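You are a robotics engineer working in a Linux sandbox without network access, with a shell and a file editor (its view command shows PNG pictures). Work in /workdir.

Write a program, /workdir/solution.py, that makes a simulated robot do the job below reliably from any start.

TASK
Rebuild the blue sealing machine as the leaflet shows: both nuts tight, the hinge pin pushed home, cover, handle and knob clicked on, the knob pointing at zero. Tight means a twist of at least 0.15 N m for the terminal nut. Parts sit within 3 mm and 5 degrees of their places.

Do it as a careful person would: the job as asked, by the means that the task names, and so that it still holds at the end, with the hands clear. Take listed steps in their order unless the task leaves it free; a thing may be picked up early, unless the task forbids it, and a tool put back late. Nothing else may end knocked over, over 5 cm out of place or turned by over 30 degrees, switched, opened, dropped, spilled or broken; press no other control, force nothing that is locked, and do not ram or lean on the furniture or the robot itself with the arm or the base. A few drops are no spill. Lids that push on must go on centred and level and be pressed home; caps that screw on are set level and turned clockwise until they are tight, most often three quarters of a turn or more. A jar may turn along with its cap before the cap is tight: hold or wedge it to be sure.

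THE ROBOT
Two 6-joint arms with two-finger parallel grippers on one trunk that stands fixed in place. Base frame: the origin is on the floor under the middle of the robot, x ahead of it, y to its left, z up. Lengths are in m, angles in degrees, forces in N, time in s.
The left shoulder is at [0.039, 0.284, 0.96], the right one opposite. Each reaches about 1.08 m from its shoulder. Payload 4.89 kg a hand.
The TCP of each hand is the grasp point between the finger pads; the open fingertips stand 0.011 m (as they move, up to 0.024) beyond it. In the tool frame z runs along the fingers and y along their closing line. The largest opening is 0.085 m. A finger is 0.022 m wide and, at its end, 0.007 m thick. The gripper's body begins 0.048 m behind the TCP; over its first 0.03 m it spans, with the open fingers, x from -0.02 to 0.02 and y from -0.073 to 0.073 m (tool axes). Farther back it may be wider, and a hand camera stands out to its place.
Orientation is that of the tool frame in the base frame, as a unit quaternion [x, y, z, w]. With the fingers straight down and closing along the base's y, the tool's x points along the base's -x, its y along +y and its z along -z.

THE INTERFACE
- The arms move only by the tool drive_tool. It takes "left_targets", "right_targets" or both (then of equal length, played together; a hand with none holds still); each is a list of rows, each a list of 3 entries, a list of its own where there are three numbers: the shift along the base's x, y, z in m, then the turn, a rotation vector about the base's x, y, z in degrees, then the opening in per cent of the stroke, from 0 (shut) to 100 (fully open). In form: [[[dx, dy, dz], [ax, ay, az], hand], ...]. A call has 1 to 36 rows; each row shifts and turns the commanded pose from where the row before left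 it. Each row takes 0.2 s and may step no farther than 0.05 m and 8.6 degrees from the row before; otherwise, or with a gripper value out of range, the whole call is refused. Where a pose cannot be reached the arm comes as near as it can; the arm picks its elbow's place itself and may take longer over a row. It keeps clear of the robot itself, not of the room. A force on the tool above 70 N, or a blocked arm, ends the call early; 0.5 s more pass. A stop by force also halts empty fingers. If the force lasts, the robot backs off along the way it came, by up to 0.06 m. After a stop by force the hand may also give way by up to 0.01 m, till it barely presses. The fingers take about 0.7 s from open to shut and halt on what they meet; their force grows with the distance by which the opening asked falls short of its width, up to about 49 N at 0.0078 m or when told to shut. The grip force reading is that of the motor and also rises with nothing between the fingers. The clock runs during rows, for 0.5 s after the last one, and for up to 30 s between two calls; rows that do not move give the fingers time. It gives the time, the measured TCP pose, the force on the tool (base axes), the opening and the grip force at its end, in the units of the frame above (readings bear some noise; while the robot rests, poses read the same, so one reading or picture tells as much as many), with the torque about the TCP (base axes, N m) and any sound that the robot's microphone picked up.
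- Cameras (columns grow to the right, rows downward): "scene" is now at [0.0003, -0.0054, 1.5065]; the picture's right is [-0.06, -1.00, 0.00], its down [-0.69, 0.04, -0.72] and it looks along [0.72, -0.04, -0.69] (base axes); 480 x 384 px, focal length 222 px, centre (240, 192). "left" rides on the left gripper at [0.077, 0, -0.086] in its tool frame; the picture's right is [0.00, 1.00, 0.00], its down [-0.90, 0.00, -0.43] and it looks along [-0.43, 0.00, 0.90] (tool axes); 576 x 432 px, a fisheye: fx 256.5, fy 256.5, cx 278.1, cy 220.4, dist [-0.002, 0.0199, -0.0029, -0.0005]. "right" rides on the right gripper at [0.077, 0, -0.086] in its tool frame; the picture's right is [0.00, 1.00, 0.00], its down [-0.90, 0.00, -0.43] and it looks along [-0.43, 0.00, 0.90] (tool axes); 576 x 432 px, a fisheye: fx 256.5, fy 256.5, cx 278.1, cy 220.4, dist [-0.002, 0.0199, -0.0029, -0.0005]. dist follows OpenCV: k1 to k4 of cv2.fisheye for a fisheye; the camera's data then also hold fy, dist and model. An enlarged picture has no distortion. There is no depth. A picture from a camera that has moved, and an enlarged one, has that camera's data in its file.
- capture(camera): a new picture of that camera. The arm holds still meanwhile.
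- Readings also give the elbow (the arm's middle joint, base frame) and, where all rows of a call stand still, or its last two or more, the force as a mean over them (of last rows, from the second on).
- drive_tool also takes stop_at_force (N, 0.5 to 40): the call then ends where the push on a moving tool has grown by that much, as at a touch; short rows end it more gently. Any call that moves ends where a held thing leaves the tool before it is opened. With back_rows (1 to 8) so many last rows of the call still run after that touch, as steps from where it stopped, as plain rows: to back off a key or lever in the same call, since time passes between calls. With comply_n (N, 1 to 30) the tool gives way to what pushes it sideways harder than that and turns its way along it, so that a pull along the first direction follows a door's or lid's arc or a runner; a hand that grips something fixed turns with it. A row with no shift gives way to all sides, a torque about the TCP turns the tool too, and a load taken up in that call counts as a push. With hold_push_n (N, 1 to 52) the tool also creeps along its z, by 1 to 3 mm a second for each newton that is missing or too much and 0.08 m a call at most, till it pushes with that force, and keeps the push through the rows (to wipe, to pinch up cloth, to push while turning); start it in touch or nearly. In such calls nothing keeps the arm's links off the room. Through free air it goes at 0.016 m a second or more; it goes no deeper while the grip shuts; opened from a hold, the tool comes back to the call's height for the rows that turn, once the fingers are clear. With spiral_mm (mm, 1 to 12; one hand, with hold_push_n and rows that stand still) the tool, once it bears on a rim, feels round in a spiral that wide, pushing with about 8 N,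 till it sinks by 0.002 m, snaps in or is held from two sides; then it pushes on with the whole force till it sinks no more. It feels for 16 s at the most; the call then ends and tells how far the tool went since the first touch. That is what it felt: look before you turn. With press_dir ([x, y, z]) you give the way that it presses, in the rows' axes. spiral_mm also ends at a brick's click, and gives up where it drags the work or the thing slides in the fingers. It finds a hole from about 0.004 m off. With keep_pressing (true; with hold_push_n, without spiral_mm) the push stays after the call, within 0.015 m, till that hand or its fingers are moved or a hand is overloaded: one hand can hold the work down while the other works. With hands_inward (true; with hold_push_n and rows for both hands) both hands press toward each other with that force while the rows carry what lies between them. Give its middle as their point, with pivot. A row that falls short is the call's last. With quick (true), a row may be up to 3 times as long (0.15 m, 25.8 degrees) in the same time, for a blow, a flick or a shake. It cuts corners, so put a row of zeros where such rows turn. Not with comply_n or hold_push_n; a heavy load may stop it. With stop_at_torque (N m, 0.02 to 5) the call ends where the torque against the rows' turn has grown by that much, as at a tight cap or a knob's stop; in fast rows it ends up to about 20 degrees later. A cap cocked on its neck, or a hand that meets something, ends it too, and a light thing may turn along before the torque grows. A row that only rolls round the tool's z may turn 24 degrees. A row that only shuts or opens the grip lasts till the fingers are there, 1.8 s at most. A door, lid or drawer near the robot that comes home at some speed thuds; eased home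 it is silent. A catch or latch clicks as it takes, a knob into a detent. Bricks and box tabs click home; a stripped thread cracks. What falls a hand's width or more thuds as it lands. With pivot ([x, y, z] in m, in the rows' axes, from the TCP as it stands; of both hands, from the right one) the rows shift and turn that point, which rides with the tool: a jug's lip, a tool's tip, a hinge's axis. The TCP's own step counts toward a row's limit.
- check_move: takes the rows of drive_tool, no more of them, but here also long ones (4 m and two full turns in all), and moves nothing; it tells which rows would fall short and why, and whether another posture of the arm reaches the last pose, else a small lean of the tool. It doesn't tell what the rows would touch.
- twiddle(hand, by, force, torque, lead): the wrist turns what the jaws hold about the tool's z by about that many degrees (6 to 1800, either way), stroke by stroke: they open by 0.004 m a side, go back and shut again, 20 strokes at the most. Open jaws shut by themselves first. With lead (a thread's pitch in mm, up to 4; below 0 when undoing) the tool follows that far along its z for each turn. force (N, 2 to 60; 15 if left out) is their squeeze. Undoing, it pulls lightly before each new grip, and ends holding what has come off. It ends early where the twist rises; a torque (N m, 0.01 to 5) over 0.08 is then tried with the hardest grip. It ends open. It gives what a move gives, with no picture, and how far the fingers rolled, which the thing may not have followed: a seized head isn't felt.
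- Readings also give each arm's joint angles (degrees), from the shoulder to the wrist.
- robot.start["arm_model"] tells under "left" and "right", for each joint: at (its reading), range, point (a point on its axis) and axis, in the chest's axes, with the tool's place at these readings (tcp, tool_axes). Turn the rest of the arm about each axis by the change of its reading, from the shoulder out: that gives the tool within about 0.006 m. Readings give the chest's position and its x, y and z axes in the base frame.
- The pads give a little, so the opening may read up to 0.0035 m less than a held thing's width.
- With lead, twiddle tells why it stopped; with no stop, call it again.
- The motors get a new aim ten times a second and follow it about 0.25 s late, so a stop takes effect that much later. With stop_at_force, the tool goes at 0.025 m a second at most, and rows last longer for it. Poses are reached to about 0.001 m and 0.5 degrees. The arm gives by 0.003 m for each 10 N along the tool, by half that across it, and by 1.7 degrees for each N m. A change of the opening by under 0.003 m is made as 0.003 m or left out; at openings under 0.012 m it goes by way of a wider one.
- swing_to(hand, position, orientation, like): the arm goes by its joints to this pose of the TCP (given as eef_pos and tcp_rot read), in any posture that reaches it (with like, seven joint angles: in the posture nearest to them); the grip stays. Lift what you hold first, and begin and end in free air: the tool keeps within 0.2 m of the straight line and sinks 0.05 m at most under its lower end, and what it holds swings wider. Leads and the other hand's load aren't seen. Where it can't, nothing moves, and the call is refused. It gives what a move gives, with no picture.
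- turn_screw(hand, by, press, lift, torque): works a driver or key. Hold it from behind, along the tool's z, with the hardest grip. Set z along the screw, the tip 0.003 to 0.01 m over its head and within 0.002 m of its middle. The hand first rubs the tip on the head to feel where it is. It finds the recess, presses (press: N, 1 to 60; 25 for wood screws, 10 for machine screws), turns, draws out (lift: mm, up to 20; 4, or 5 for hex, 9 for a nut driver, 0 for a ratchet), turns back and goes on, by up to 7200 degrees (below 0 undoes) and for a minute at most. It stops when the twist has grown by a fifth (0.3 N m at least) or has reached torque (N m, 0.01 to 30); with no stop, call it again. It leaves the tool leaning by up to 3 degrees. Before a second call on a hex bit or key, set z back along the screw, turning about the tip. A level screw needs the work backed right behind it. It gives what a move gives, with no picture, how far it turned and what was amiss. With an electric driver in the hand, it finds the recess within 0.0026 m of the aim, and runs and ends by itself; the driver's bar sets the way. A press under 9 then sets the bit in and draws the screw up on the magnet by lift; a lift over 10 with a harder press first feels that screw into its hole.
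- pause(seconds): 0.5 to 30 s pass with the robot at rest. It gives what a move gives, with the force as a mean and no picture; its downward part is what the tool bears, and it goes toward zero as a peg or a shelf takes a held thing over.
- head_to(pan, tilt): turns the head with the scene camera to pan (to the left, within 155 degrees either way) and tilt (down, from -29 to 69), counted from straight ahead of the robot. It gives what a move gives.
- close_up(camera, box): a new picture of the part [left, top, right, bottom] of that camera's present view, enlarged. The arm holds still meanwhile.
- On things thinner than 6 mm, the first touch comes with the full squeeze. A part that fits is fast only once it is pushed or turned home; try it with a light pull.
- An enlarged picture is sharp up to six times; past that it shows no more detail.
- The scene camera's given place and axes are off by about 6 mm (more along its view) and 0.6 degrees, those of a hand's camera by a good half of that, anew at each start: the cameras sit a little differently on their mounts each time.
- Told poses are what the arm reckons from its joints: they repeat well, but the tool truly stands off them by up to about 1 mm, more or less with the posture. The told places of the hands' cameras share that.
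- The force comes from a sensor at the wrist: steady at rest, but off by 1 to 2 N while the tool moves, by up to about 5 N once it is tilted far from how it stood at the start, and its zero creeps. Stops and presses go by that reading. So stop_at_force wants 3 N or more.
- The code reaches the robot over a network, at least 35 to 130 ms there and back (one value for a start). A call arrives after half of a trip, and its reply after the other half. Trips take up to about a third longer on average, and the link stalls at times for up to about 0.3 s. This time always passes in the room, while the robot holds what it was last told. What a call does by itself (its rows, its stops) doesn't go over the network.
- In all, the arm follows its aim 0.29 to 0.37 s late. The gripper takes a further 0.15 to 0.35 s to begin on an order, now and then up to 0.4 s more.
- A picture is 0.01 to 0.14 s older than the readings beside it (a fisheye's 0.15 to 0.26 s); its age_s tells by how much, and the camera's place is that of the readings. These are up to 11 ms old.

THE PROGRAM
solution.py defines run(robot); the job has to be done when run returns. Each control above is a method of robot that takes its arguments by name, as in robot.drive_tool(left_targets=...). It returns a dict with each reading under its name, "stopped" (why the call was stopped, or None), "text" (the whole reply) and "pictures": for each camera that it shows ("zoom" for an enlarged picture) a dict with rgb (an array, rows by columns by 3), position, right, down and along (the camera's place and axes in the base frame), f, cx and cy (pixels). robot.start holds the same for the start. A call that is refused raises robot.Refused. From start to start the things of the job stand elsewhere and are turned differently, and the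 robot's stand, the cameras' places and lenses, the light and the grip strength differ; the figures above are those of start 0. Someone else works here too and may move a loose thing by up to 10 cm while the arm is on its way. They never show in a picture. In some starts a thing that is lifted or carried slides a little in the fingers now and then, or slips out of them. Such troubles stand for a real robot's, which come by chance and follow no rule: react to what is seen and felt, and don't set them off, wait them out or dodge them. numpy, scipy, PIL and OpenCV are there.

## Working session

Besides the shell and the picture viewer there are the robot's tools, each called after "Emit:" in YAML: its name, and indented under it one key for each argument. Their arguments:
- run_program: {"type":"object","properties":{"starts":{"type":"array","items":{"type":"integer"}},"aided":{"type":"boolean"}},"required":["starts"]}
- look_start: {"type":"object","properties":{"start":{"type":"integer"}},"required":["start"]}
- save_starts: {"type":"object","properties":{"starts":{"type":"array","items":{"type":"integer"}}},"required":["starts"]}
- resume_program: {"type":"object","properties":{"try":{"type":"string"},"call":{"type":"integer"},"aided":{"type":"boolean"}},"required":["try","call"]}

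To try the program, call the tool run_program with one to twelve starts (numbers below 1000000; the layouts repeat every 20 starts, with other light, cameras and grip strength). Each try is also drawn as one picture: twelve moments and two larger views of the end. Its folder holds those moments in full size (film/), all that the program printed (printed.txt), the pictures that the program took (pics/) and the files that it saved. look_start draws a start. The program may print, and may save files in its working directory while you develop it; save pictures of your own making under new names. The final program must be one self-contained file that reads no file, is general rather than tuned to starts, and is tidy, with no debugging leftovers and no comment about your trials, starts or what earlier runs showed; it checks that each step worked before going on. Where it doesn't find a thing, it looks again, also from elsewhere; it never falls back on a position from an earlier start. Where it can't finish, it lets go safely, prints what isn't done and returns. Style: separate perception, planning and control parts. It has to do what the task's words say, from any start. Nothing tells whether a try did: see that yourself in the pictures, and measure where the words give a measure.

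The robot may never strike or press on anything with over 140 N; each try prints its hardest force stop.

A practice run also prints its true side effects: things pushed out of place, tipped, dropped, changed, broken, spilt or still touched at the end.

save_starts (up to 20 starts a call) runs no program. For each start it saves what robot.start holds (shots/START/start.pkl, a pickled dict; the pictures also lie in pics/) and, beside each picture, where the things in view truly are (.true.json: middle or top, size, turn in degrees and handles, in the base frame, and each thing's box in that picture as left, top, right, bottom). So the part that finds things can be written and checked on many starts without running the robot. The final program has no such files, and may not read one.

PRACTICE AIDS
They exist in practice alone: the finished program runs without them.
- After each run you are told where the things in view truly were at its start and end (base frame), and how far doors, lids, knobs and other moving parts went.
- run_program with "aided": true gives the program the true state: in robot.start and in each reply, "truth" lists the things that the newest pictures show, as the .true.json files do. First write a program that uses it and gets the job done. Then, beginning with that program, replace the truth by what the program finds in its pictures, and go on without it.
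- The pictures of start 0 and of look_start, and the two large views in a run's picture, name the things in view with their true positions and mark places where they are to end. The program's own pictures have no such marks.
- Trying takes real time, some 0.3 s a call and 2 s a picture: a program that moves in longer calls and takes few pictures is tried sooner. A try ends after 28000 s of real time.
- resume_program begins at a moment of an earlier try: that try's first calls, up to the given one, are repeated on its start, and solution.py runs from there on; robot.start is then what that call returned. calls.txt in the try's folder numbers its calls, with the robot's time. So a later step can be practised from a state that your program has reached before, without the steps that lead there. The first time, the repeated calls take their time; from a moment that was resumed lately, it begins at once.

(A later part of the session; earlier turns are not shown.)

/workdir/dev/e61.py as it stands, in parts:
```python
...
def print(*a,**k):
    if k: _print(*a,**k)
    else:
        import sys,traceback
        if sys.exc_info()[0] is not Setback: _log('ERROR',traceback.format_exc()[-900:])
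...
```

```bash
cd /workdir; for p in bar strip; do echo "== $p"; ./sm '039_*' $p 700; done
```

```text
== bar
1: plan shut [119 dropped] T(74,14,6 t0) X(74,14 u1.0 s86) plan shut T(81,-4,55 t0)
12: plan shut [111 dropped] T(62,-14,7 t90) X(63,-14 u-0.0 s96) stage shut [149 no hand can take it where] T(66,4,60 t90) x x x X(84,-21 u1.0 s55) plan [186 the fingers did not get hold] plan plan X(90,-19 u1.0 s94) [209 no hand can take it where] x X(89,-8 u-0.0 s69) [224 no hand can take it where] X(89,-17 u0.0 s83) [233 no hand can take it where] [233 the bar could not be fitted] FAILED
13: plan shut [205 dropped] T(76,21,6 t0) X(76,22 u1.0 s96) plan shut T(89,-6,55 t0)
18: plan shut [165 dropped] T(65,26,6 t0) X(65,26 u1.0 s78) plan shut T(80,-0,55 t0)
2: plan shut [157 dropped] T(70,9,47 t0) X(73,3 u1.0 s83) plan shut [180 the right arm was stopped (stopped] T(73,3,6 t180) X(73,3 u1.0 s87) plan X(66,6 u1.0 s69) plan shut T(81,-9,55 t180)
3: plan shut [113 the right arm was stopped (stopped] T(67,22,6 t0) X(68,22 u1.0 s83) plan shut T(81,-5,55 t0)
6: plan shut [199 dropped] T(38,-3,7 t90) X(38,-4 u1.0 s80) plan shut T(67,-4,56 t90)
8: plan shut [318 dropped] T(56,-3,24 t13) X(78,8 u1.0 s66) [330 no hand can take it where] x X(92,-3 u1.0 s75) [346 no hand can take it where] X(56,-3 u1.0 s94) plan shut T(73,1,55 t0)
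== strip
1: plan plan shut [196 dropped] T(67,-2,18 t0) T(67,17,8 t0) T(68,-0,8 t0) X(76,7 u1.0 s63) X(67,-2 u1.0 s92) plan shut T(81,-4,63 t0)
12: plan shut [249 dropped] T(68,-8,56 t180) T(70,9,8 t0) T(68,-8,8 t0) X(64,-8 u1.0 s84) stage shut plan shut T(76,-17,63 t180)
13: plan shut [265 dropped] T(83,-5,51 t0) T(84,23,8 t0) T(75,-5,8 t0) X(83,-5 u1.0 s72) stage shut plan shut T(89,-6,63 t0)
18: plan shut [226 dropped] T(64,16,-728 t180) T(69,19,8 t0) T(64,2,8 t0) [282 it is nowhere in sight] FAILED
2: plan X(66,-27 u1.0 s79) T(69,-11,18 t0) T(75,15,8 t0) T(69,-10,8 t0) stage shut [298 dropped] X(77,-8 u1.0 s65) X(66,-28 u1.0 s85) stage shut plan X(78,-3 u1.0 s60) x x X(71,7 u1.0 s76) T(71,7,5 t2) stage [416 the fingers did not get hold] T(71,7,4 t2) stage shut plan shut T(81,-9,63 t0)
3: plan shut [175 dropped] T(68,-6,29 t162) T(75,26,8 t0) T(67,-8,8 t0) X(67,-6 u1.0 s67) plan [206 the fingers did not get hold] plan [218 the fingers did not get hold] plan [232 the fingers did not get hold] plan [242 the fingers did not get hold] plan [256 the fingers did not get hold] plan [272 the fingers did not get hold] [274 the strip could not be fitted] FAILED
6: plan shut [255 dropped] T(64,-5,51 t0) T(42,4,8 t0) T(55,-11,8 t0) x x X(79,-10 u1.0 s51) x X(64,-5 u1.0 s86) stage [320 the fingers did not get hold] stage [336 the fingers did not get hold] T(65,-5,51 t0) stage [351 the fingers did not get hold] [353 no hand can take it where] X(76,-15 u1.0 s52) X(65,-5 u1.0 s86) [385 no hand can take it where] X(76,-15 u1.0 s51) X(73,-2 u1.0 s58) X(65,-5 u1.0 s87) [426 no hand can take it where] [426 the strip could not be fitted] FAILED
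8: plan plan plan shut [437 dropped] T(66,-12,18 t0) T(53,1,8 t0) T(67,-12,8 t0) X(55,0 u1.0 s67) stage shut plan X(78,-24 u1.0 s68) T(78,-24,5 t2) stage shut plan shut T(73,1,63 t0)
```

```bash
cd /workdir && for p in "first nut" "second nut" cover; do echo "== $p"; ./sm '039_*' "$p" 650; done
```

```text
== first nut
1: plan T(79,24,6 t0) T(78,10,6 t0) plan shut [288 dropped] T(78,10,45 t0) X(73,13 u-1.0 s67) stage shut stage shut plan shut T(82,4,76 t0)
12: plan shut [353 dropped] T(80,7,46 t0) T(80,14,6 t0) X(69,-23 u-1.0 s62) x x x X(69,-23 u-1.0 s63) X(71,1 u0.3 s57) X(81,-17 u-1.0 s75) stage stage shut [437 the left arm was stopped (stopped] X(69,-23 u-1.0 s63) X(73,-20 u-0.2 s50) X(77,-1 u0.1 s58) X(69,-23 u-1.0 s68) stage X(69,-23 u-1.0 s64) x X(69,-23 u-1.0 s67) stage X(69,-23 u-1.0 s66) stage X(69,-23 u-1.0 s65) x x x X(69,-23 u-1.0 s63) X(76,-2 u1.0 s56) x x stage X(69,-23 u-1.0 s61) X(70,-14 u0.0 s50) x X(69,-23 u-1.0 s65) stage X(69,-23 u-1.0 s62) x X(66,-28 u-0.1 s63) x X(69,-23 u-1.0 s62) X(76,-1 u0.0 s59) x x [702 no hand can take it where] X(69,-23 u-1.0 s66) stage X(69,-23 u-1.0 
13: plan shut [374 dropped] T(91,18,6 t0) T(79,-11,6 t0) x X(83,-5 u0.0 s59) X(88,4 u-0.1 s87) [401 no hand can take it where] x X(79,-11 u1.0 s69) plan shut T(89,3,76 t0)
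18: plan shut [299 dropped] T(79,10,58 t37) T(77,17,6 t0) x X(77,17 u1.0 s79) plan shut T(79,8,76 t0)
2: plan shut [506 dropped] T(90,16,6 t0) T(82,11,6 t180) X(82,11 u-1.0 s61) X(75,-3 u-0.0 s57) x x x x stage shut stage shut plan shut T(81,-1,76 t0)
3: plan shut [290 dropped] T(79,26,6 t0) T(72,10,6 t0) X(72,10 u1.0 s69) plan shut T(81,3,76 t0)
6: plan shut [443 dropped] T(50,19,6 t0) T(50,10,122 t57) X(51,5 u-1.0 s68) stage shut stage shut plan shut T(61,2,76 t0)
8: plan shut [606 dropped] T(59,15,6 t180) T(57,7,6 t0) X(59,15 u-1.0 s65) x x x X(59,15 u-1.0 s67) stage shut [676 no hand can take it where] T(58,14,12 t90) X(57,15 u-0.0 s63) x X(66,18 u0.1 s52) x x X(80,-20 u-0.3 s64) x [719 no hand can take it where] X(57,15 u-0.0 s63) x x [743 no hand can take it where] X(57,15 u-0.0 s62) x x x x X(80,-19 u-0.3 s69) [790 no hand can take it where] x x X(83,-23 u-0.0 s53) X(85,-12 u0.3 s54) X(57,15 u-0.0 s64) [836 no hand can take it where] [836 the first nut could not be] FAILED
== second nut
1: plan shut [389 dropped] T(98,32,-724 t180) T(82,4,76 t0) x x X(71,-43 u-0.2 s52) X(60,-25 u0.0 s50) [426 no hand can take it where] x x X(71,-39 u0.1 s52) X(63,-24 u0.3 s81) stage [469 the fingers did not get hold] stage X(74,-20 u0.2 s69) [484 no hand can take it where] X(73,-15 u0.1 s65) x X(78,-19 u0.1 s60) X(87,2 u0.2 s50) X(60,-25 u0.1 s56) x [534 no hand can take it where] X(75,-12 u-0.0 s63) X(74,-19 u1.0 s66) [549 no hand can take it where] x X(74,-19 u-0.3 s90) [565 no hand can take it where] [565 the second nut could not be] FAILED
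12: plan shut [1285 dropped] T(80,7,46 t0) T(80,14,6 t0) X(69,-6 u1.0 s71) plan shut [1310 it is not made out between] plan shut
13: plan shut [469 dropped] T(88,-14,76 t0) T(89,3,76 t0) x x X(92,-19 u0.0 s55) X(93,-8 u0.2 s51) X(88,-14 u1.0 s80) [518 it turns out to lie in]
18: plan X(79,-14 u0.0 s80) T(79,10,58 t37) T(79,8,76 t0) [370 no hand can take it where] X(79,8 u1.0 s68) plan shut [402 dropped] T(76,14,6 t0) T(85,1,6 t180) X(76,13 u1.0 s69) plan shut T(81,-8,76 t0)
2: plan shut [647 dropped] T(84,-2,55 t0) T(81,-1,76 t0) x X(84,-2 u1.0 s82) plan shut T(81,-17,76 t0)
3: plan shut [349 dropped] T(82,9,12 t90) T(81,3,76 t0) X(82,10 u0.0 s76) [367 no hand can take it where] X(82,10 u0.0 s74) [376 no hand can take it where] X(82,10 u0.0 s75) [385 no hand can take it where] X(82,10 u0.0 s75) [394 no hand can take it where] X(82,10 u0.0 s71) [403 no hand can take it where] X(82,10 u0.0 s75) [412 no hand can take it where] [412 the second nut could not be] FAILED
6: plan shut [548 dropped] T(48,16,6 t0) T(61,2,76 t0) X(48,16 u1.0 s79) plan shut T(73,-9,76 t0)
8: plan shut [852 dropped] T(58,14,12 t90) T(68,3,55 t0) X(68,3 u1.0 s68) plan [873 the fingers met something on the] plan [883 the fingers met something on the] plan [893 the fingers met something on the] plan [902 the fingers met something on the] plan [912 the fingers met something on the] plan [922 the fingers met something on the] [924 the second nut could not be] FAILED
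== cover
1: plan shut [581 dropped] T(77,1,63 t11) X(77,1 u1.0 s81) plan shut T(81,-4,57 t0)
12: plan shut [1370 dropped] T(70,9,8 t0) X(73,9 u1.0 s95) plan X(78,12 u1.0 s98) plan shut [1499 it does not click] [1548 it does not click] [1598 it does not click] [1648 it does not click] [1699 it does not click] [1748 it does not click] [1750 the cover could not be fitted] FAILED
13: plan shut [533 dropped] T(85,24,8 t0) X(85,24 u1.0 s83) plan shut T(89,-6,57 t0)
18: plan shut [460 dropped] T(82,18,13 t90) X(83,18 u-0.0 s87) stage shut stage shut plan shut T(80,-0,57 t0)
2: plan shut [710 dropped] T(82,-9,59 t7) X(46,-11 u0.0 s58) X(46,-57 u1.0 s62) x X(51,-44 u1.0 s66) plan X(46,-58 u-0.0 s75) stage x X(36,-69 u-0.2 s52) X(41,-71 u0.1 s65) stage X(43,-74 u0.0 s65) X(46,-10 u0.0 s58) X(51,-44 u1.0 s70) plan X(46,-57 u-0.0 s76) stage X(41,-71 u0.1 s73) stage X(43,-75 u0.1 s85) [861 it is not made out from] stage stage X(46,-76 u1.0 s69) plan X(48,-78 u1.0 s69) plan X(36,-88 u0.1 s71) stage X(41,-91 u0.1 s72) stage X(43,-92 u0.0 s65) [946 it is not made out from] stage [954 the fingers did not get hold] stage X(51,-80 u-0.1 s73) stage X(55,-71 u1.0 s68) plan x X(56,-64 u1.0 s70) plan X(56,-74 u1.0 s59) x X(51,-83 
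3: plan shut [427 dropped] T(80,7,13 t90) X(80,6 u-0.1 s79) [439 no hand can take it where] X(80,6 u1.0 s87) [448 no hand can take it where] X(80,6 u-0.1 s77) [457 no hand can take it where] X(80,6 u-0.1 s76) [467 no hand can take it where] X(81,6 u-0.1 s80) [476 no hand can take it where] X(80,8 u-0.2 s68) [485 no hand can take it where] [485 the cover could not be fitted] FAILED
6: plan shut [604 dropped] T(44,6,8 t0) X(44,6 u1.0 s98) plan shut T(67,-4,57 t0)
8: plan shut [940 dropped] T(56,4,8 t0) X(56,4 u1.0 s93) plan shut [1143 it does not go in] T(73,1,80 t0) plan shut [1328 it does not go in] plan shut [1513 it does not go in] plan shut [1714 it does not go in] T(73,1,78 t0) plan shut [1899 it does not go in] plan shut [2090 it does not go in] T(73,1,81 t0) [2105 the cover could not be fitted] FAILED
```

```bash
cd /workdir && for p in arm pin handle; do echo "== $p"; ./sm '039_*' "$p" 650; done
```

```text
== arm
1: plan shut [658 dropped] T(75,-30,13 t90) T(98,23,7 t0) X(75,-28 u0.0 s82) [669 no hand can take it where] X(75,-28 u0.0 s84) [678 no hand can take it where] X(75,-28 u0.0 s83) [687 no hand can take it where] X(75,-28 u0.0 s82) [696 no hand can take it where] X(75,-28 u0.0 s83) [706 no hand can take it where] X(75,-28 u0.0 s82) [715 no hand can take it where] [715 the arm could not be fitted] FAILED [717 arm]
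12: plan shut [1765 dropped] T(66,-35,21 t0) T(77,21,7 t0) X(69,-35 u1.0 s89) plan shut
13: plan shut [600 dropped] T(73,-31,17 t175) T(102,24,7 t0) X(74,-31 u1.0 s56) plan shut T(89,-8,101 t178)
18: plan shut [582 dropped] T(71,-22,21 t0) T(83,28,7 t0) X(71,-22 u1.0 s71) plan shut T(80,-3,86 t0)
2: plan shut [1353 dropped] T(81,-8,97 t6) T(97,23,7 t0) X(81,-8 u1.0 s68) plan shut [1413 it does not sit in its] T(81,-12,90 t3) plan shut T(81,-12,90 t4)
3: plan shut [503 dropped] T(61,-31,13 t90) T(86,26,7 t0) X(59,-31 u0.0 s78) [515 no hand can take it where] X(59,-31 u0.0 s78) [524 no hand can take it where] X(59,-31 u0.0 s78) [533 no hand can take it where] X(59,-31 u0.0 s77) [542 no hand can take it where] X(59,-31 u0.0 s77) [551 no hand can take it where] X(59,-31 u0.0 s78) [560 no hand can take it where] [560 the arm could not be fitted] FAILED [562 arm]
6: plan shut [670 dropped] T(68,-11,78 t17) T(56,24,7 t0) x x [734 it is nowhere in sight] T(48,-70,-717 t90) FAILED [736 arm]
8: plan shut [2120 dropped] T(87,-27,13 t90) T(61,26,7 t0) X(88,-25 u-0.0 s66) [2131 no hand can take it where] X(88,-26 u0.0 s75) [2141 no hand can take it where] X(88,-26 u0.0 s75) [2151 no hand can take it where] X(88,-26 u0.0 s75) [2162 no hand can take it where] X(88,-26 u-0.0 s75) [2172 no hand can take it where] X(88,-26 u0.0 s75) [2181 no hand can take it where] [2181 the arm could not be fitted] FAILED [2183 arm]
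== pin
12: plan shut [1830 dropped] T(84,-35,25 t9) T(84,-35,13 t0) X(86,-19 u1.0 s75) [1850 no hand can take it where] X(86,-19 u1.0 s75) [1867 no hand can take it where] X(86,-19 u1.0 s72) [1886 no hand can take it where] X(86,-19 u1.0 s72) [1903 no hand can take it where] X(86,-19 u1.0 s75) [1921 no hand can take it where] X(86,-19 u1.0 s79) [1939 no hand can take it where] [1939 the pin could not be fitted] FAILED
13: plan shut [741 dropped] T(82,-26,6 t169) T(92,-26,13 t0) x X(82,-26 u1.0 s56) X(82,-26 u1.0 s57) X(87,-25 u1.0 s51) X(89,-21 u1.0 s72) [798 no hand can take it where] X(82,-26 u1.0 s60) X(90,2 u1.0 s61) x x X(82,-26 u1.0 s57) X(82,-26 u1.0 s50) [862 no hand can take it where] X(88,-17 u1.0 s72) [882 no hand can take it where] X(82,-26 u1.0 s60) x X(86,-6 u1.0 s58) x x X(93,-23 u1.0 s51) plan shut T(88,-19,92 t172)
18: plan T(79,-24,25 t45) T(78,-24,13 t0) plan plan X(78,-23 u1.0 s71) plan shut [675 dropped] T(79,-18,6 t59) X(76,-16 u1.0 s65) x x X(79,-18 u1.0 s76) [720 no hand can take it where] X(76,-16 u1.0 s71) plan X(77,-16 u1.0 s70) plan [763 the fingers met something on the] plan X(76,-16 u1.0 s66) plan [794 the fingers met something on the] T(79,-18,6 t63) plan shut [811 it is not made out between] T(73,-17,85 t55) plan X(69,-13 u1.0 s71) T(69,-13,6 t92) plan shut T(81,-14,92 t92)
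2: plan shut [1469 dropped] T(79,-30,6 t147) T(80,-35,13 t0) X(79,-30 u1.0 s70) plan [1500 the fingers met something on the] plan [1512 the fingers met something on the] plan [1521 the fingers met something on the] stage [1530 the fingers met something on the] stage [1539 the fingers met something on the] stage [1548 the fingers met something on the] [1550 the pin could not be fitted] FAILED
== handle
12: plan shut [1955 dropped] T(77,21,7 t0) X(78,21 u1.0 s79) plan shut
13: plan shut [1031 dropped] T(96,20,7 t0) X(95,20 u1.0 s89) plan shut [1055 the left arm fell short] T(89,0,132 t0) plan shut [1081 the left arm fell short] plan shut [1106 the left arm fell short] T(89,0,132 t1) plan shut [1132 the left arm fell short] plan shut [1157 the left arm fell short] plan shut [1183 the left arm fell short] [1198 the handle could not be fitted] T(95,20,7 t0) FAILED
18: plan T(91,29,7 t0) plan shut [930 dropped] T(75,16,10 t176) X(75,16 u-1.0 s82) stage shut stage shut plan shut T(79,6,108 t0)
2: plan shut [1568 dropped] T(94,21,119 t48) X(88,20 u-1.0 s78) stage shut stage shut plan shut T(82,-3,112 t2)
```

```bash
cd /workdir && cat dev/mont.py; cat dev/t33.py; cat dev/t31.py | head -30; ls runs/039_start*/f*_tumbled.pkl | wc -l; du -sh runs; df -h /workdir | tail -1
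```

```text
import sys,cv2,numpy as np
# usage: mont.py out cols scale rot files...
out,cols,sc,rot=sys.argv[1],int(sys.argv[2]),float(sys.argv[3]),int(sys.argv[4])
ims=[]
for f in sys.argv[5:]:
    im=cv2.imread(f)
    if rot: im=cv2.rotate(im,cv2.ROTATE_180)
    if sc!=1: im=cv2.resize(im,None,fx=sc,fy=sc,interpolation=cv2.INTER_AREA if sc<1 else cv2.INTER_CUBIC)
    im=im.copy(); cv2.putText(im,'/'.join(f.split('/')[-3::2])[-28:-4],(3,12),0,0.4,(0,255,255),1)
    ims.append(im)
H=max(i.shape[0] for i in ims);W=max(i.shape[1] for i in ims)
rows=(len(ims)+cols-1)//cols
M=np.zeros((rows*H,cols*W,3),np.uint8)
for k,i in enumerate(ims): M[k//cols*H:k//cols*H+i.shape[0],k%cols*W:k%cols*W+i.shape[1]]=i
cv2.imwrite(out,M)
exec(open('/workdir/dev/t31.py').read())
from multiprocessing import Pool
def half(v):
    v=copy.copy(v); v.rgb=cv2.resize(v.rgb,None,fx=.5,fy=.5,interpolation=cv2.INTER_AREA); v.focal/=2; v.centre=v.centre/2; v.size=np.array(v.rgb.shape[1::-1]); v._tones={}; return v
def one(f):
    d=loaddrop(f); t=d['truth']
    if not d['views']: return
    W=d['world']; part=PARTS[d['name']]; C=np.array(t['centre']); t0=time.time(); v=d['views']
    g=W.guesses(part,v[:1],C+[.01,-.01,0],.12+part.size); g=[(a,0) for a in g]; ray=unit(C-v[0].eye); t1=time.time()-t0
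    off=[1000*np.linalg.norm(np.cross(at[:3,3]+.008*Z-C,ray)) for at,m in g]
    s=f.split('start')[1][:-4].replace('/drop_',' ')+' %d | '%t['tilt']+' '.join('%.2f@%.0f'%(m,o) for (at,m),o in zip(g[:3],off)); im=None
    if g and min(off)<25:
        G=Gauge(None,W); G.log=[]; at=G.tumbled([half(x) if part.round else x for x in v[1::2]],part,g[int(np.argmax(np.array(off)<25))][0],v[0].eye)
        mid=corners_of(part.solids).mean(0); tl=lambda a:np.degrees(np.arccos(np.clip(a[2,2],-1,1)))
        L=sorted(G.log,key=lambda l:-l[0].evidence+CLEARLY*l[0].count*(l[1]>0)); b=L[0]; o=[l for l in L if l[2][2,:3]@b[2][2,:3]<.7][:1]
        s+=' | '+'  '.join('sup %.2f ev %.0f rise %d tilt %.0f err %.0f'%(l[0].support,l[0].evidence,l[1],tl(l[2]),1000*np.linalg.norm(apply(l[2],mid)-C)) for l in [b]+o)
    print(s,'%.0f+%.0fs'%(t1,time.time()-t0-t1),flush=True)
cv2.setNumThreads(1)
Pool(2).map(one,[f for f in sorted(glob.glob('/workdir/runs/037_*/drop_*.pkl'),key=lambda f:f.split('_')[-1]) if any(a in f for a in sys.argv[1:] or [''])],1)
exec(open('/workdir/dev/common.py').read())
def mkview(d):
    v=View.__new__(View); v.__dict__.update(d); v.rgb=cv2.imdecode(d['rgb'],1); v.blinds=[Solid(**s) for s in d['blinds']]; return v
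def loaddrop(f):
    d=pickle.load(open(f,'rb')); d['tiles']=[mkview(v) for v in d['tiles']]; d['views']=[mkview(v) for v in d['views']]; d['world']=World(**{k.replace('clicked','fast'):v for k,v in d['world'].items()}); return d
def flat(d,r=.42,cell=.001):
    c=cells_round(d['world'].body[:3,3]+.005*Z,r,cell)[::-1,::-1]; im=np.zeros(c.shape,np.uint8)
    for v in d['tiles']:
        p=v.project(c); m=v.shows(p); im[m]=sample(v.rgb,p)[m]
    return im
398
5.8G	runs
/dev/vda        252G  7.2G   74G   9% /
```

```bash
cd /workdir && cat dev/common.py | head -30; cat > /tmp/lab.py <<'E'
import glob,re,pickle,numpy as np
rows=[]
for d in sorted(glob.glob('/workdir/runs/039_*')):
    L=open(d+'/log.txt').read().splitlines(); fs=sorted(glob.glob(d+'/f*_tumbled.pkl'),key=lambda f:int(f.split('/f')[-1].split('_')[0])); k=0; part=None
    for i,l in enumerate(L):
        w=l.split()
        if len(w)<3: continue
        if w[2]=='=====': part=l.split('===== ')[1].split(' real')[0]
        if w[2]=='examine':
            P=np.array(w[3:6],float)
            if k>=len(fs): continue
            q=pickle.load(open(fs[k],'rb'))
            if np.linalg.norm(q['place'][:3,3]-P)>.002: continue
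            rows.append(dict(f=fs[k],part=part,place=P,sup=None if w[-1]=='None' else float(w[-1]),at=None if w[-1]=='None' else np.array(w[7:10],float),call=int(w[0]))); k+=1
    print(d,k,len(fs))
pickle.dump(rows,open('/tmp/rows.pkl','wb'))
E
python3 /tmp/lab.py; cat > /tmp/m.py <<'E'
import pickle,cv2,numpy as np,sys
rows=pickle.load(open('/tmp/rows.pkl','rb')); sel=[]
for i,r in enumerate(rows):
    if r['sup'] and not any(o['f'].split('/')[3]==r['f'].split('/')[3] and o['part']==r['part'] and np.linalg.norm(o['at']-r['at'])<.012 for _,o in sel): sel.append((i,r))
print(len(sel))
for pg in range(0,len(sel),63):
    ims=[]
    for i,r in sel[pg:pg+63]:
        im=cv2.imread(r['f'][:-3]+'jpg'); im=cv2.resize(im[:,:576][60:516,60:516],(200,200),interpolation=cv2.INTER_AREA)
        cv2.putText(im,'%d %s %.2f'%(i,r['part'].split()[-1],r['sup']),(2,14),0,.5,(0,0,0),3);cv2.putText(im,'%d %s %.2f'%(i,r['part'].split()[-1],r['sup']),(2,14),0,.5,(0,255,255),1); ims.append(im)
    ims+=[ims[0]*0]*(-len(ims)%9)
    cv2.imwrite('/tmp/m%d.jpg'%(pg//63),np.vstack([np.hstack(ims[k:k+9]) for k in range(0,len(ims),9)]))
E
python3 /tmp/m.py
```

```text
import pickle,sys,glob,json,time,os
for f in sorted(glob.glob('/workdir/src/*.py')): exec(compile(open(f).read(),f,'exec'))
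np.set_printoptions(suppress=True,precision=3,linewidth=200)
def overlay(view,solids,at,sc=1,im=None,col=(255,0,0)):
    if im is None: im=cv2.resize(view.rgb,None,fx=sc,fy=sc,interpolation=cv2.INTER_CUBIC)
    e,px,n=seen_outline(view,solids,at,5)
    for p,w in zip(px,e.weights):
        if np.abs(p).max()<5000: cv2.circle(im,tuple(np.round(((p+.5)*sc-.5)*16).astype(int)),12,col if w>=.5 else (255,255,0),-1,cv2.LINE_AA,4)
    return im
def show(ims,cols,name='/tmp/m.png',sc=1):
    H=max(i.shape[0] for i in ims);W=max(i.shape[1] for i in ims)
    M=np.zeros(((len(ims)+cols-1)//cols*H,cols*W,3),np.uint8)
    for k,i in enumerate(ims): M[k//cols*H:k//cols*H+i.shape[0],k%cols*W:k%cols*W+i.shape[1]]=i
    if sc!=1: M=cv2.resize(M,None,fx=sc,fy=sc,interpolation=cv2.INTER_AREA)
    cv2.imwrite(name,M[...,::-1])
def loadpic(f):
    p=json.load(open(f[:-4]+'.json')); p['rgb']=cv2.imread(f)[...,::-1].copy(); return p
def tip_of(gap): return 0.011+np.sqrt(0.0575**2-(0.037-(0.0853-gap)/2)**2)-0.044
def rough_blinds(gap):
    g=gap*500; t=tip_of(gap)*1000; out=[box((-30,30),(-45,45),(-120,-48),'black')]
    for s in (-1,1):
        out+=[box((-12,12),sorted((s*(g-1),s*(g+9))),(t-40,t+1),'black'),box((-14,14),sorted((s*(g+3),s*(g+18))),(t-50,t-14),'black'),box((-20,20),sorted((s*(g-3),s*(g+32))),(-70,t-38),'black')]
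    return out
def logtool(l): return pose(l['pos'],Rotation.from_quat(l['quat']).as_matrix())
def bundle(groups,model,P,B,mount,free,reaches,mount_sig=(5,.6),view_sig=(.3,.03),B_sig=(20,3),psig=3,blinds=rough_blinds,verbose=True):
    """groups: list of lists of log entries sharing a pose. P dict of params (mm); mount: hand->4x4 camera-frame correction"""
    P=dict(P); P0=dict(P); names=list(free); nP=len(names); G=len(groups)
    dv=[np.eye(4) for g in groups]; mount=dict(mount); B0=B.copy(); m0=dict(mount)
    views=[[View(l['pic'],None,placed(blinds(l['gap']),logtool(l))) for l in g] for g in groups]
    for reach in reaches:
/workdir/runs/039_start1 31 31
/workdir/runs/039_start12 118 118
/workdir/runs/039_start13 38 38
/workdir/runs/039_start18 25 25
/workdir/runs/039_start2 83 83
/workdir/runs/039_start3 27 27
/workdir/runs/039_start6 19 19
/workdir/runs/039_start8 57 57
167
```

View /tmp/m0.jpg

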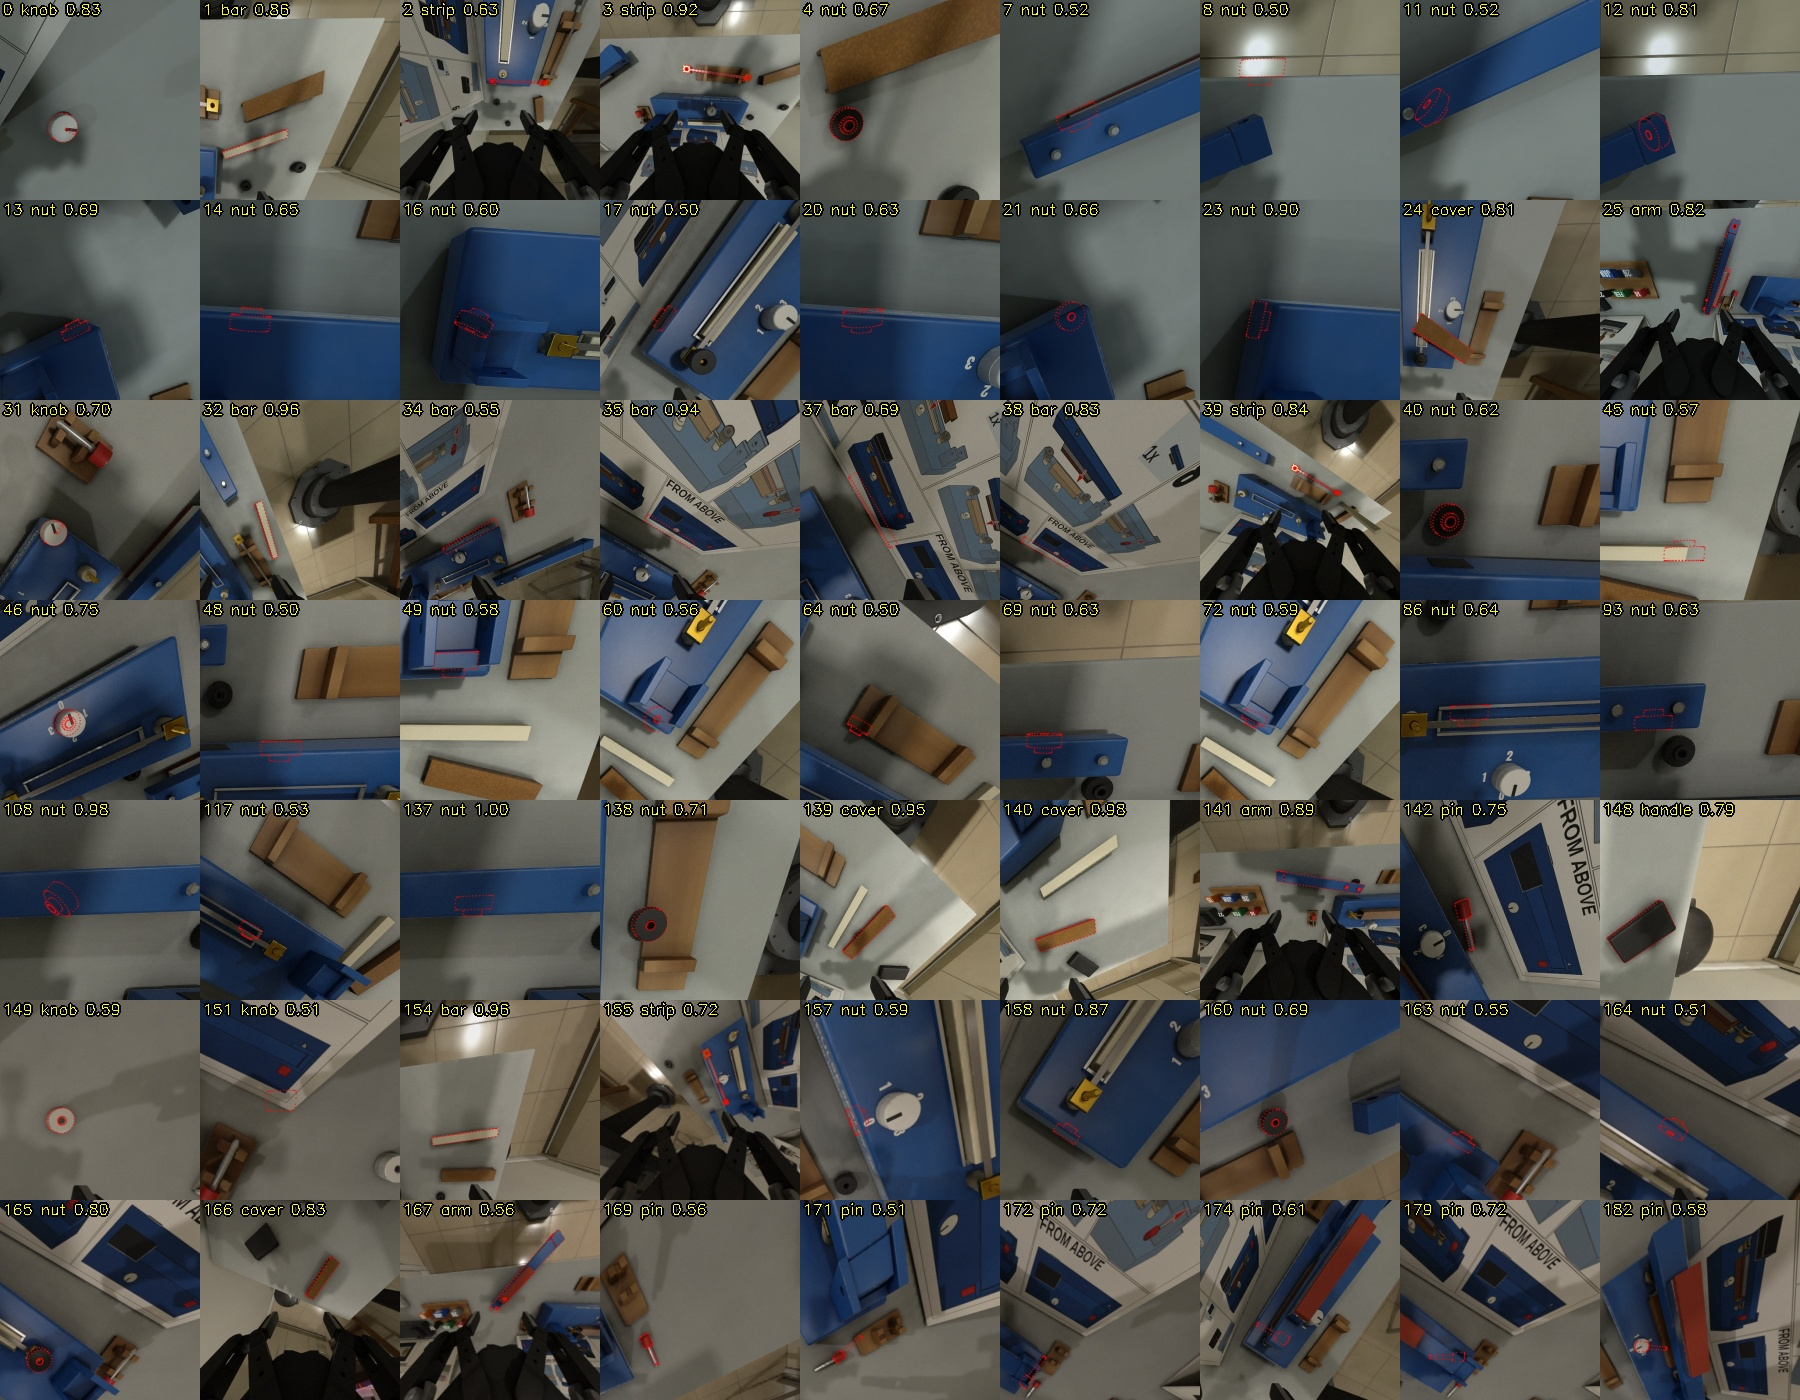

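View /tmp/m2.jpg

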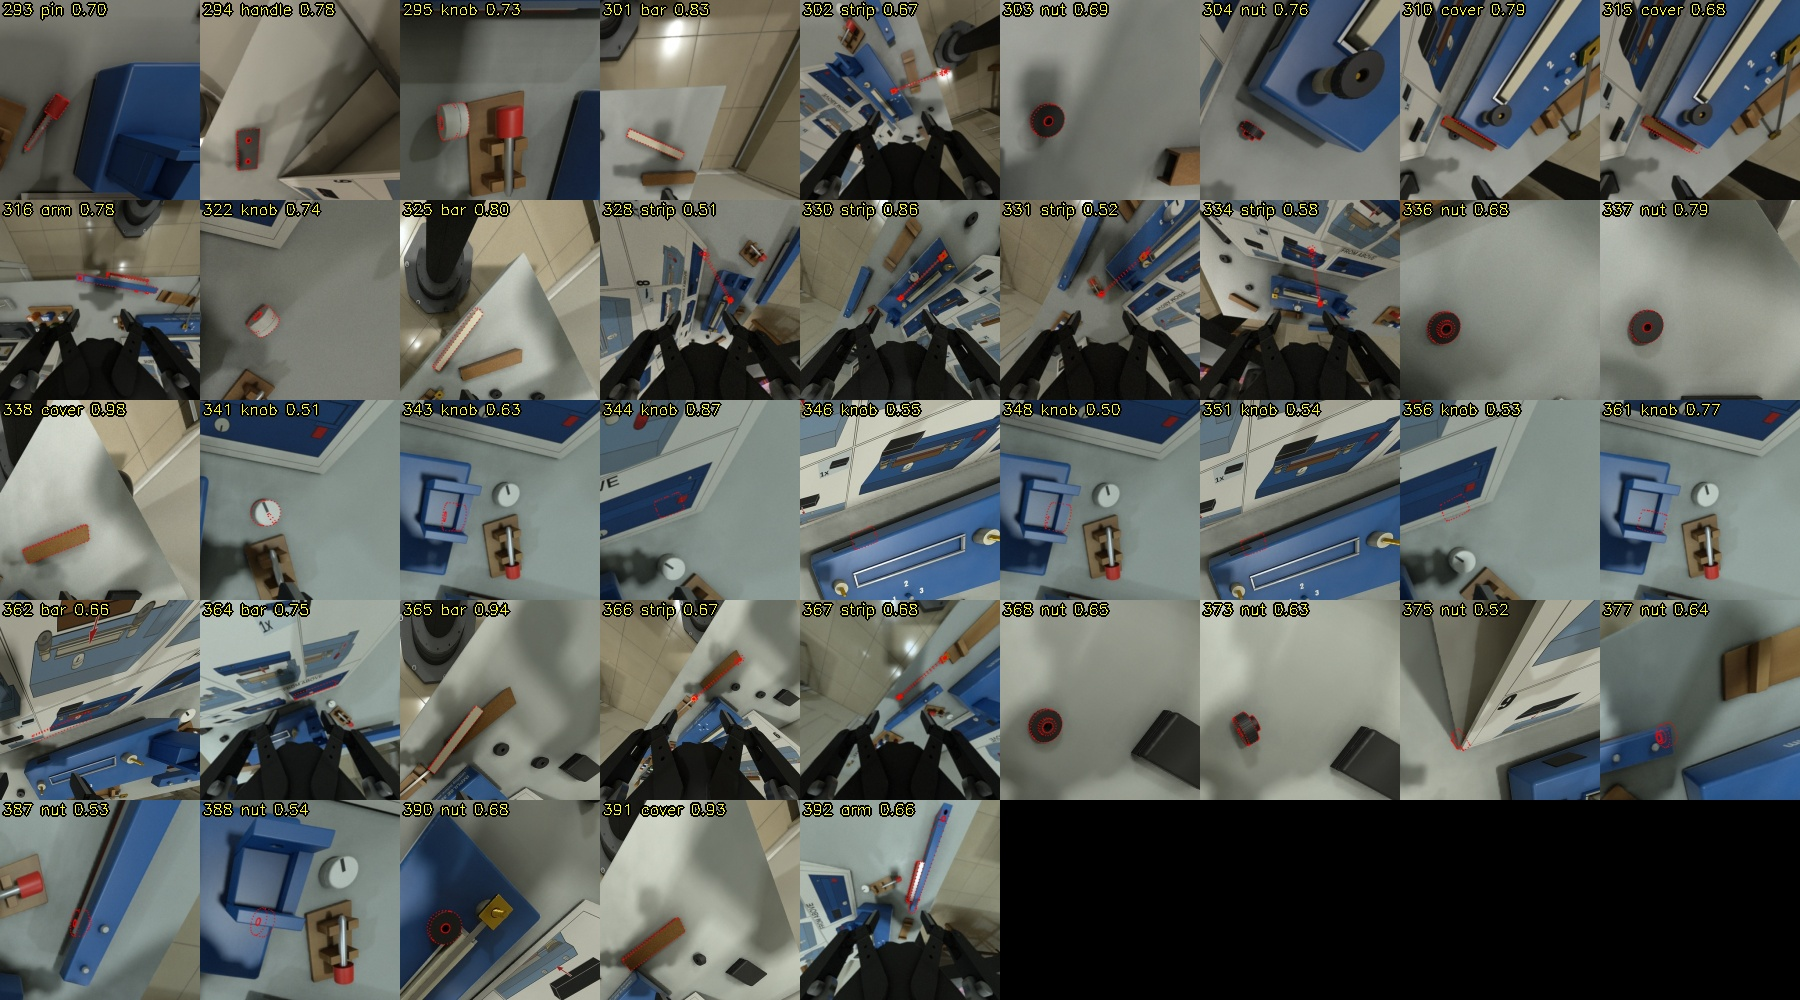

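```bash
cd /workdir && python3 - <<'E'
import glob,re,collections
out=collections.defaultdict(list); gaps=collections.defaultdict(list)
for d in sorted(glob.glob('runs/039_*')):
    L=open(d+'/log.txt').read().splitlines(); part=None
    for i,l in enumerate(L):
        if '=====' in l: part=l.split('===== ')[1].split(' real')[0].split()[-1]
        if 'DROP' in l and 'tilted' not in l:
            T=[re.search(r'(\S+) (\S+) (\S+) yaw \S+ tilt (\S+)',x) for x in L[i+1:i+6] if 'TRUE' in x][:2 if part=='nut' else 1]
            out[part].append(d.split('start')[1]+':'+l.split('DROP ')[1]+''.join('(z%.0f t%s)'%(float(m[3])*1000-730,m[4]) for m in T))
for d in sorted(glob.glob('runs/03[89]_*')):
    for l in open(d+'/log.txt'):
        if '=====' in l: part=l.split('===== ')[1].split(' real')[0].split()[-1]; first=1
        if 'shut gap' in l and (first or part in('bar','strip')): gaps[part].append(float(l.split('gap ')[1].split()[0])); first=0
for k,v in out.items(): print(k,' '.join(v))
for k,v in gaps.items(): print(k,sorted(set(v)))
E
```

```text
strip 1:25/28(z18 t0) 12:3/19(z56 t180) 13:6/13(z51 t0) 18:8/26(z-728 t180) 2:0/9(z18 t0) 3:11/26(z29 t162) 6:5/9(z51 t0) 8:0/9(z18 t0)
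nut 1:19/23(z6 t0)(z45 t0) 12:31/34(z46 t0)(z6 t0) 12:25/31(z46 t0)(z6 t0) 13:12/15(z76 t0)(z76 t0) 18:13/17(z58 t37)(z6 t0) 2:8/16(z55 t0)(z76 t0) 3:4/17(z6 t0)(z6 t0) 8:7/13(z12 t90)(z55 t0)
cover 1:21/31(z63 t11) 13:1/17(z8 t0) 2:11/14(z59 t7) 3:17/33(z13 t90) 6:16/25(z8 t0) 8:0/10(z8 t0)
arm 1:8/28(z13 t90) 12:6/32(z21 t0) 13:11/36(z17 t175) 18:1/14(z21 t0) 2:12/15(z97 t6) 3:4/16(z13 t90) 6:19/31(z78 t17) 8:5/16(z13 t90)
knob 12:9/16(z57 t0) 3:4/23(z12 t90) 6:6/23(z12 t90)
bar 12:24/30(z7 t90) 18:0/28(z6 t0) 2:7/26(z47 t0) 6:4/16(z7 t90) 8:4/13(z24 t13)
pin 12:21/35(z25 t9) 13:3/11(z6 t169) 18:4/10(z6 t59) 2:4/11(z6 t147)
handle 12:2/27(z7 t0) 18:16/23(z10 t176)
knob [23.2, 23.5, 23.6, 23.7, 23.9, 24.0, 24.1, 24.2]
bar [11.9, 12.7, 13.9, 14.0, 14.1]
strip [4.7, 4.8, 4.9, 15.8, 15.9, 16.0, 16.4]
nut [22.0, 22.2, 22.3, 22.4, 22.5, 22.6, 22.7, 22.8, 22.9]
cover [26.6, 26.7, 26.8, 26.9, 27.2, 27.3]
arm [25.8, 25.9, 26.0, 26.1]
pin [15.5, 15.6, 15.7, 16.0]
handle [35.8, 35.9, 36.0, 36.7, 67.9, 68.0]
```

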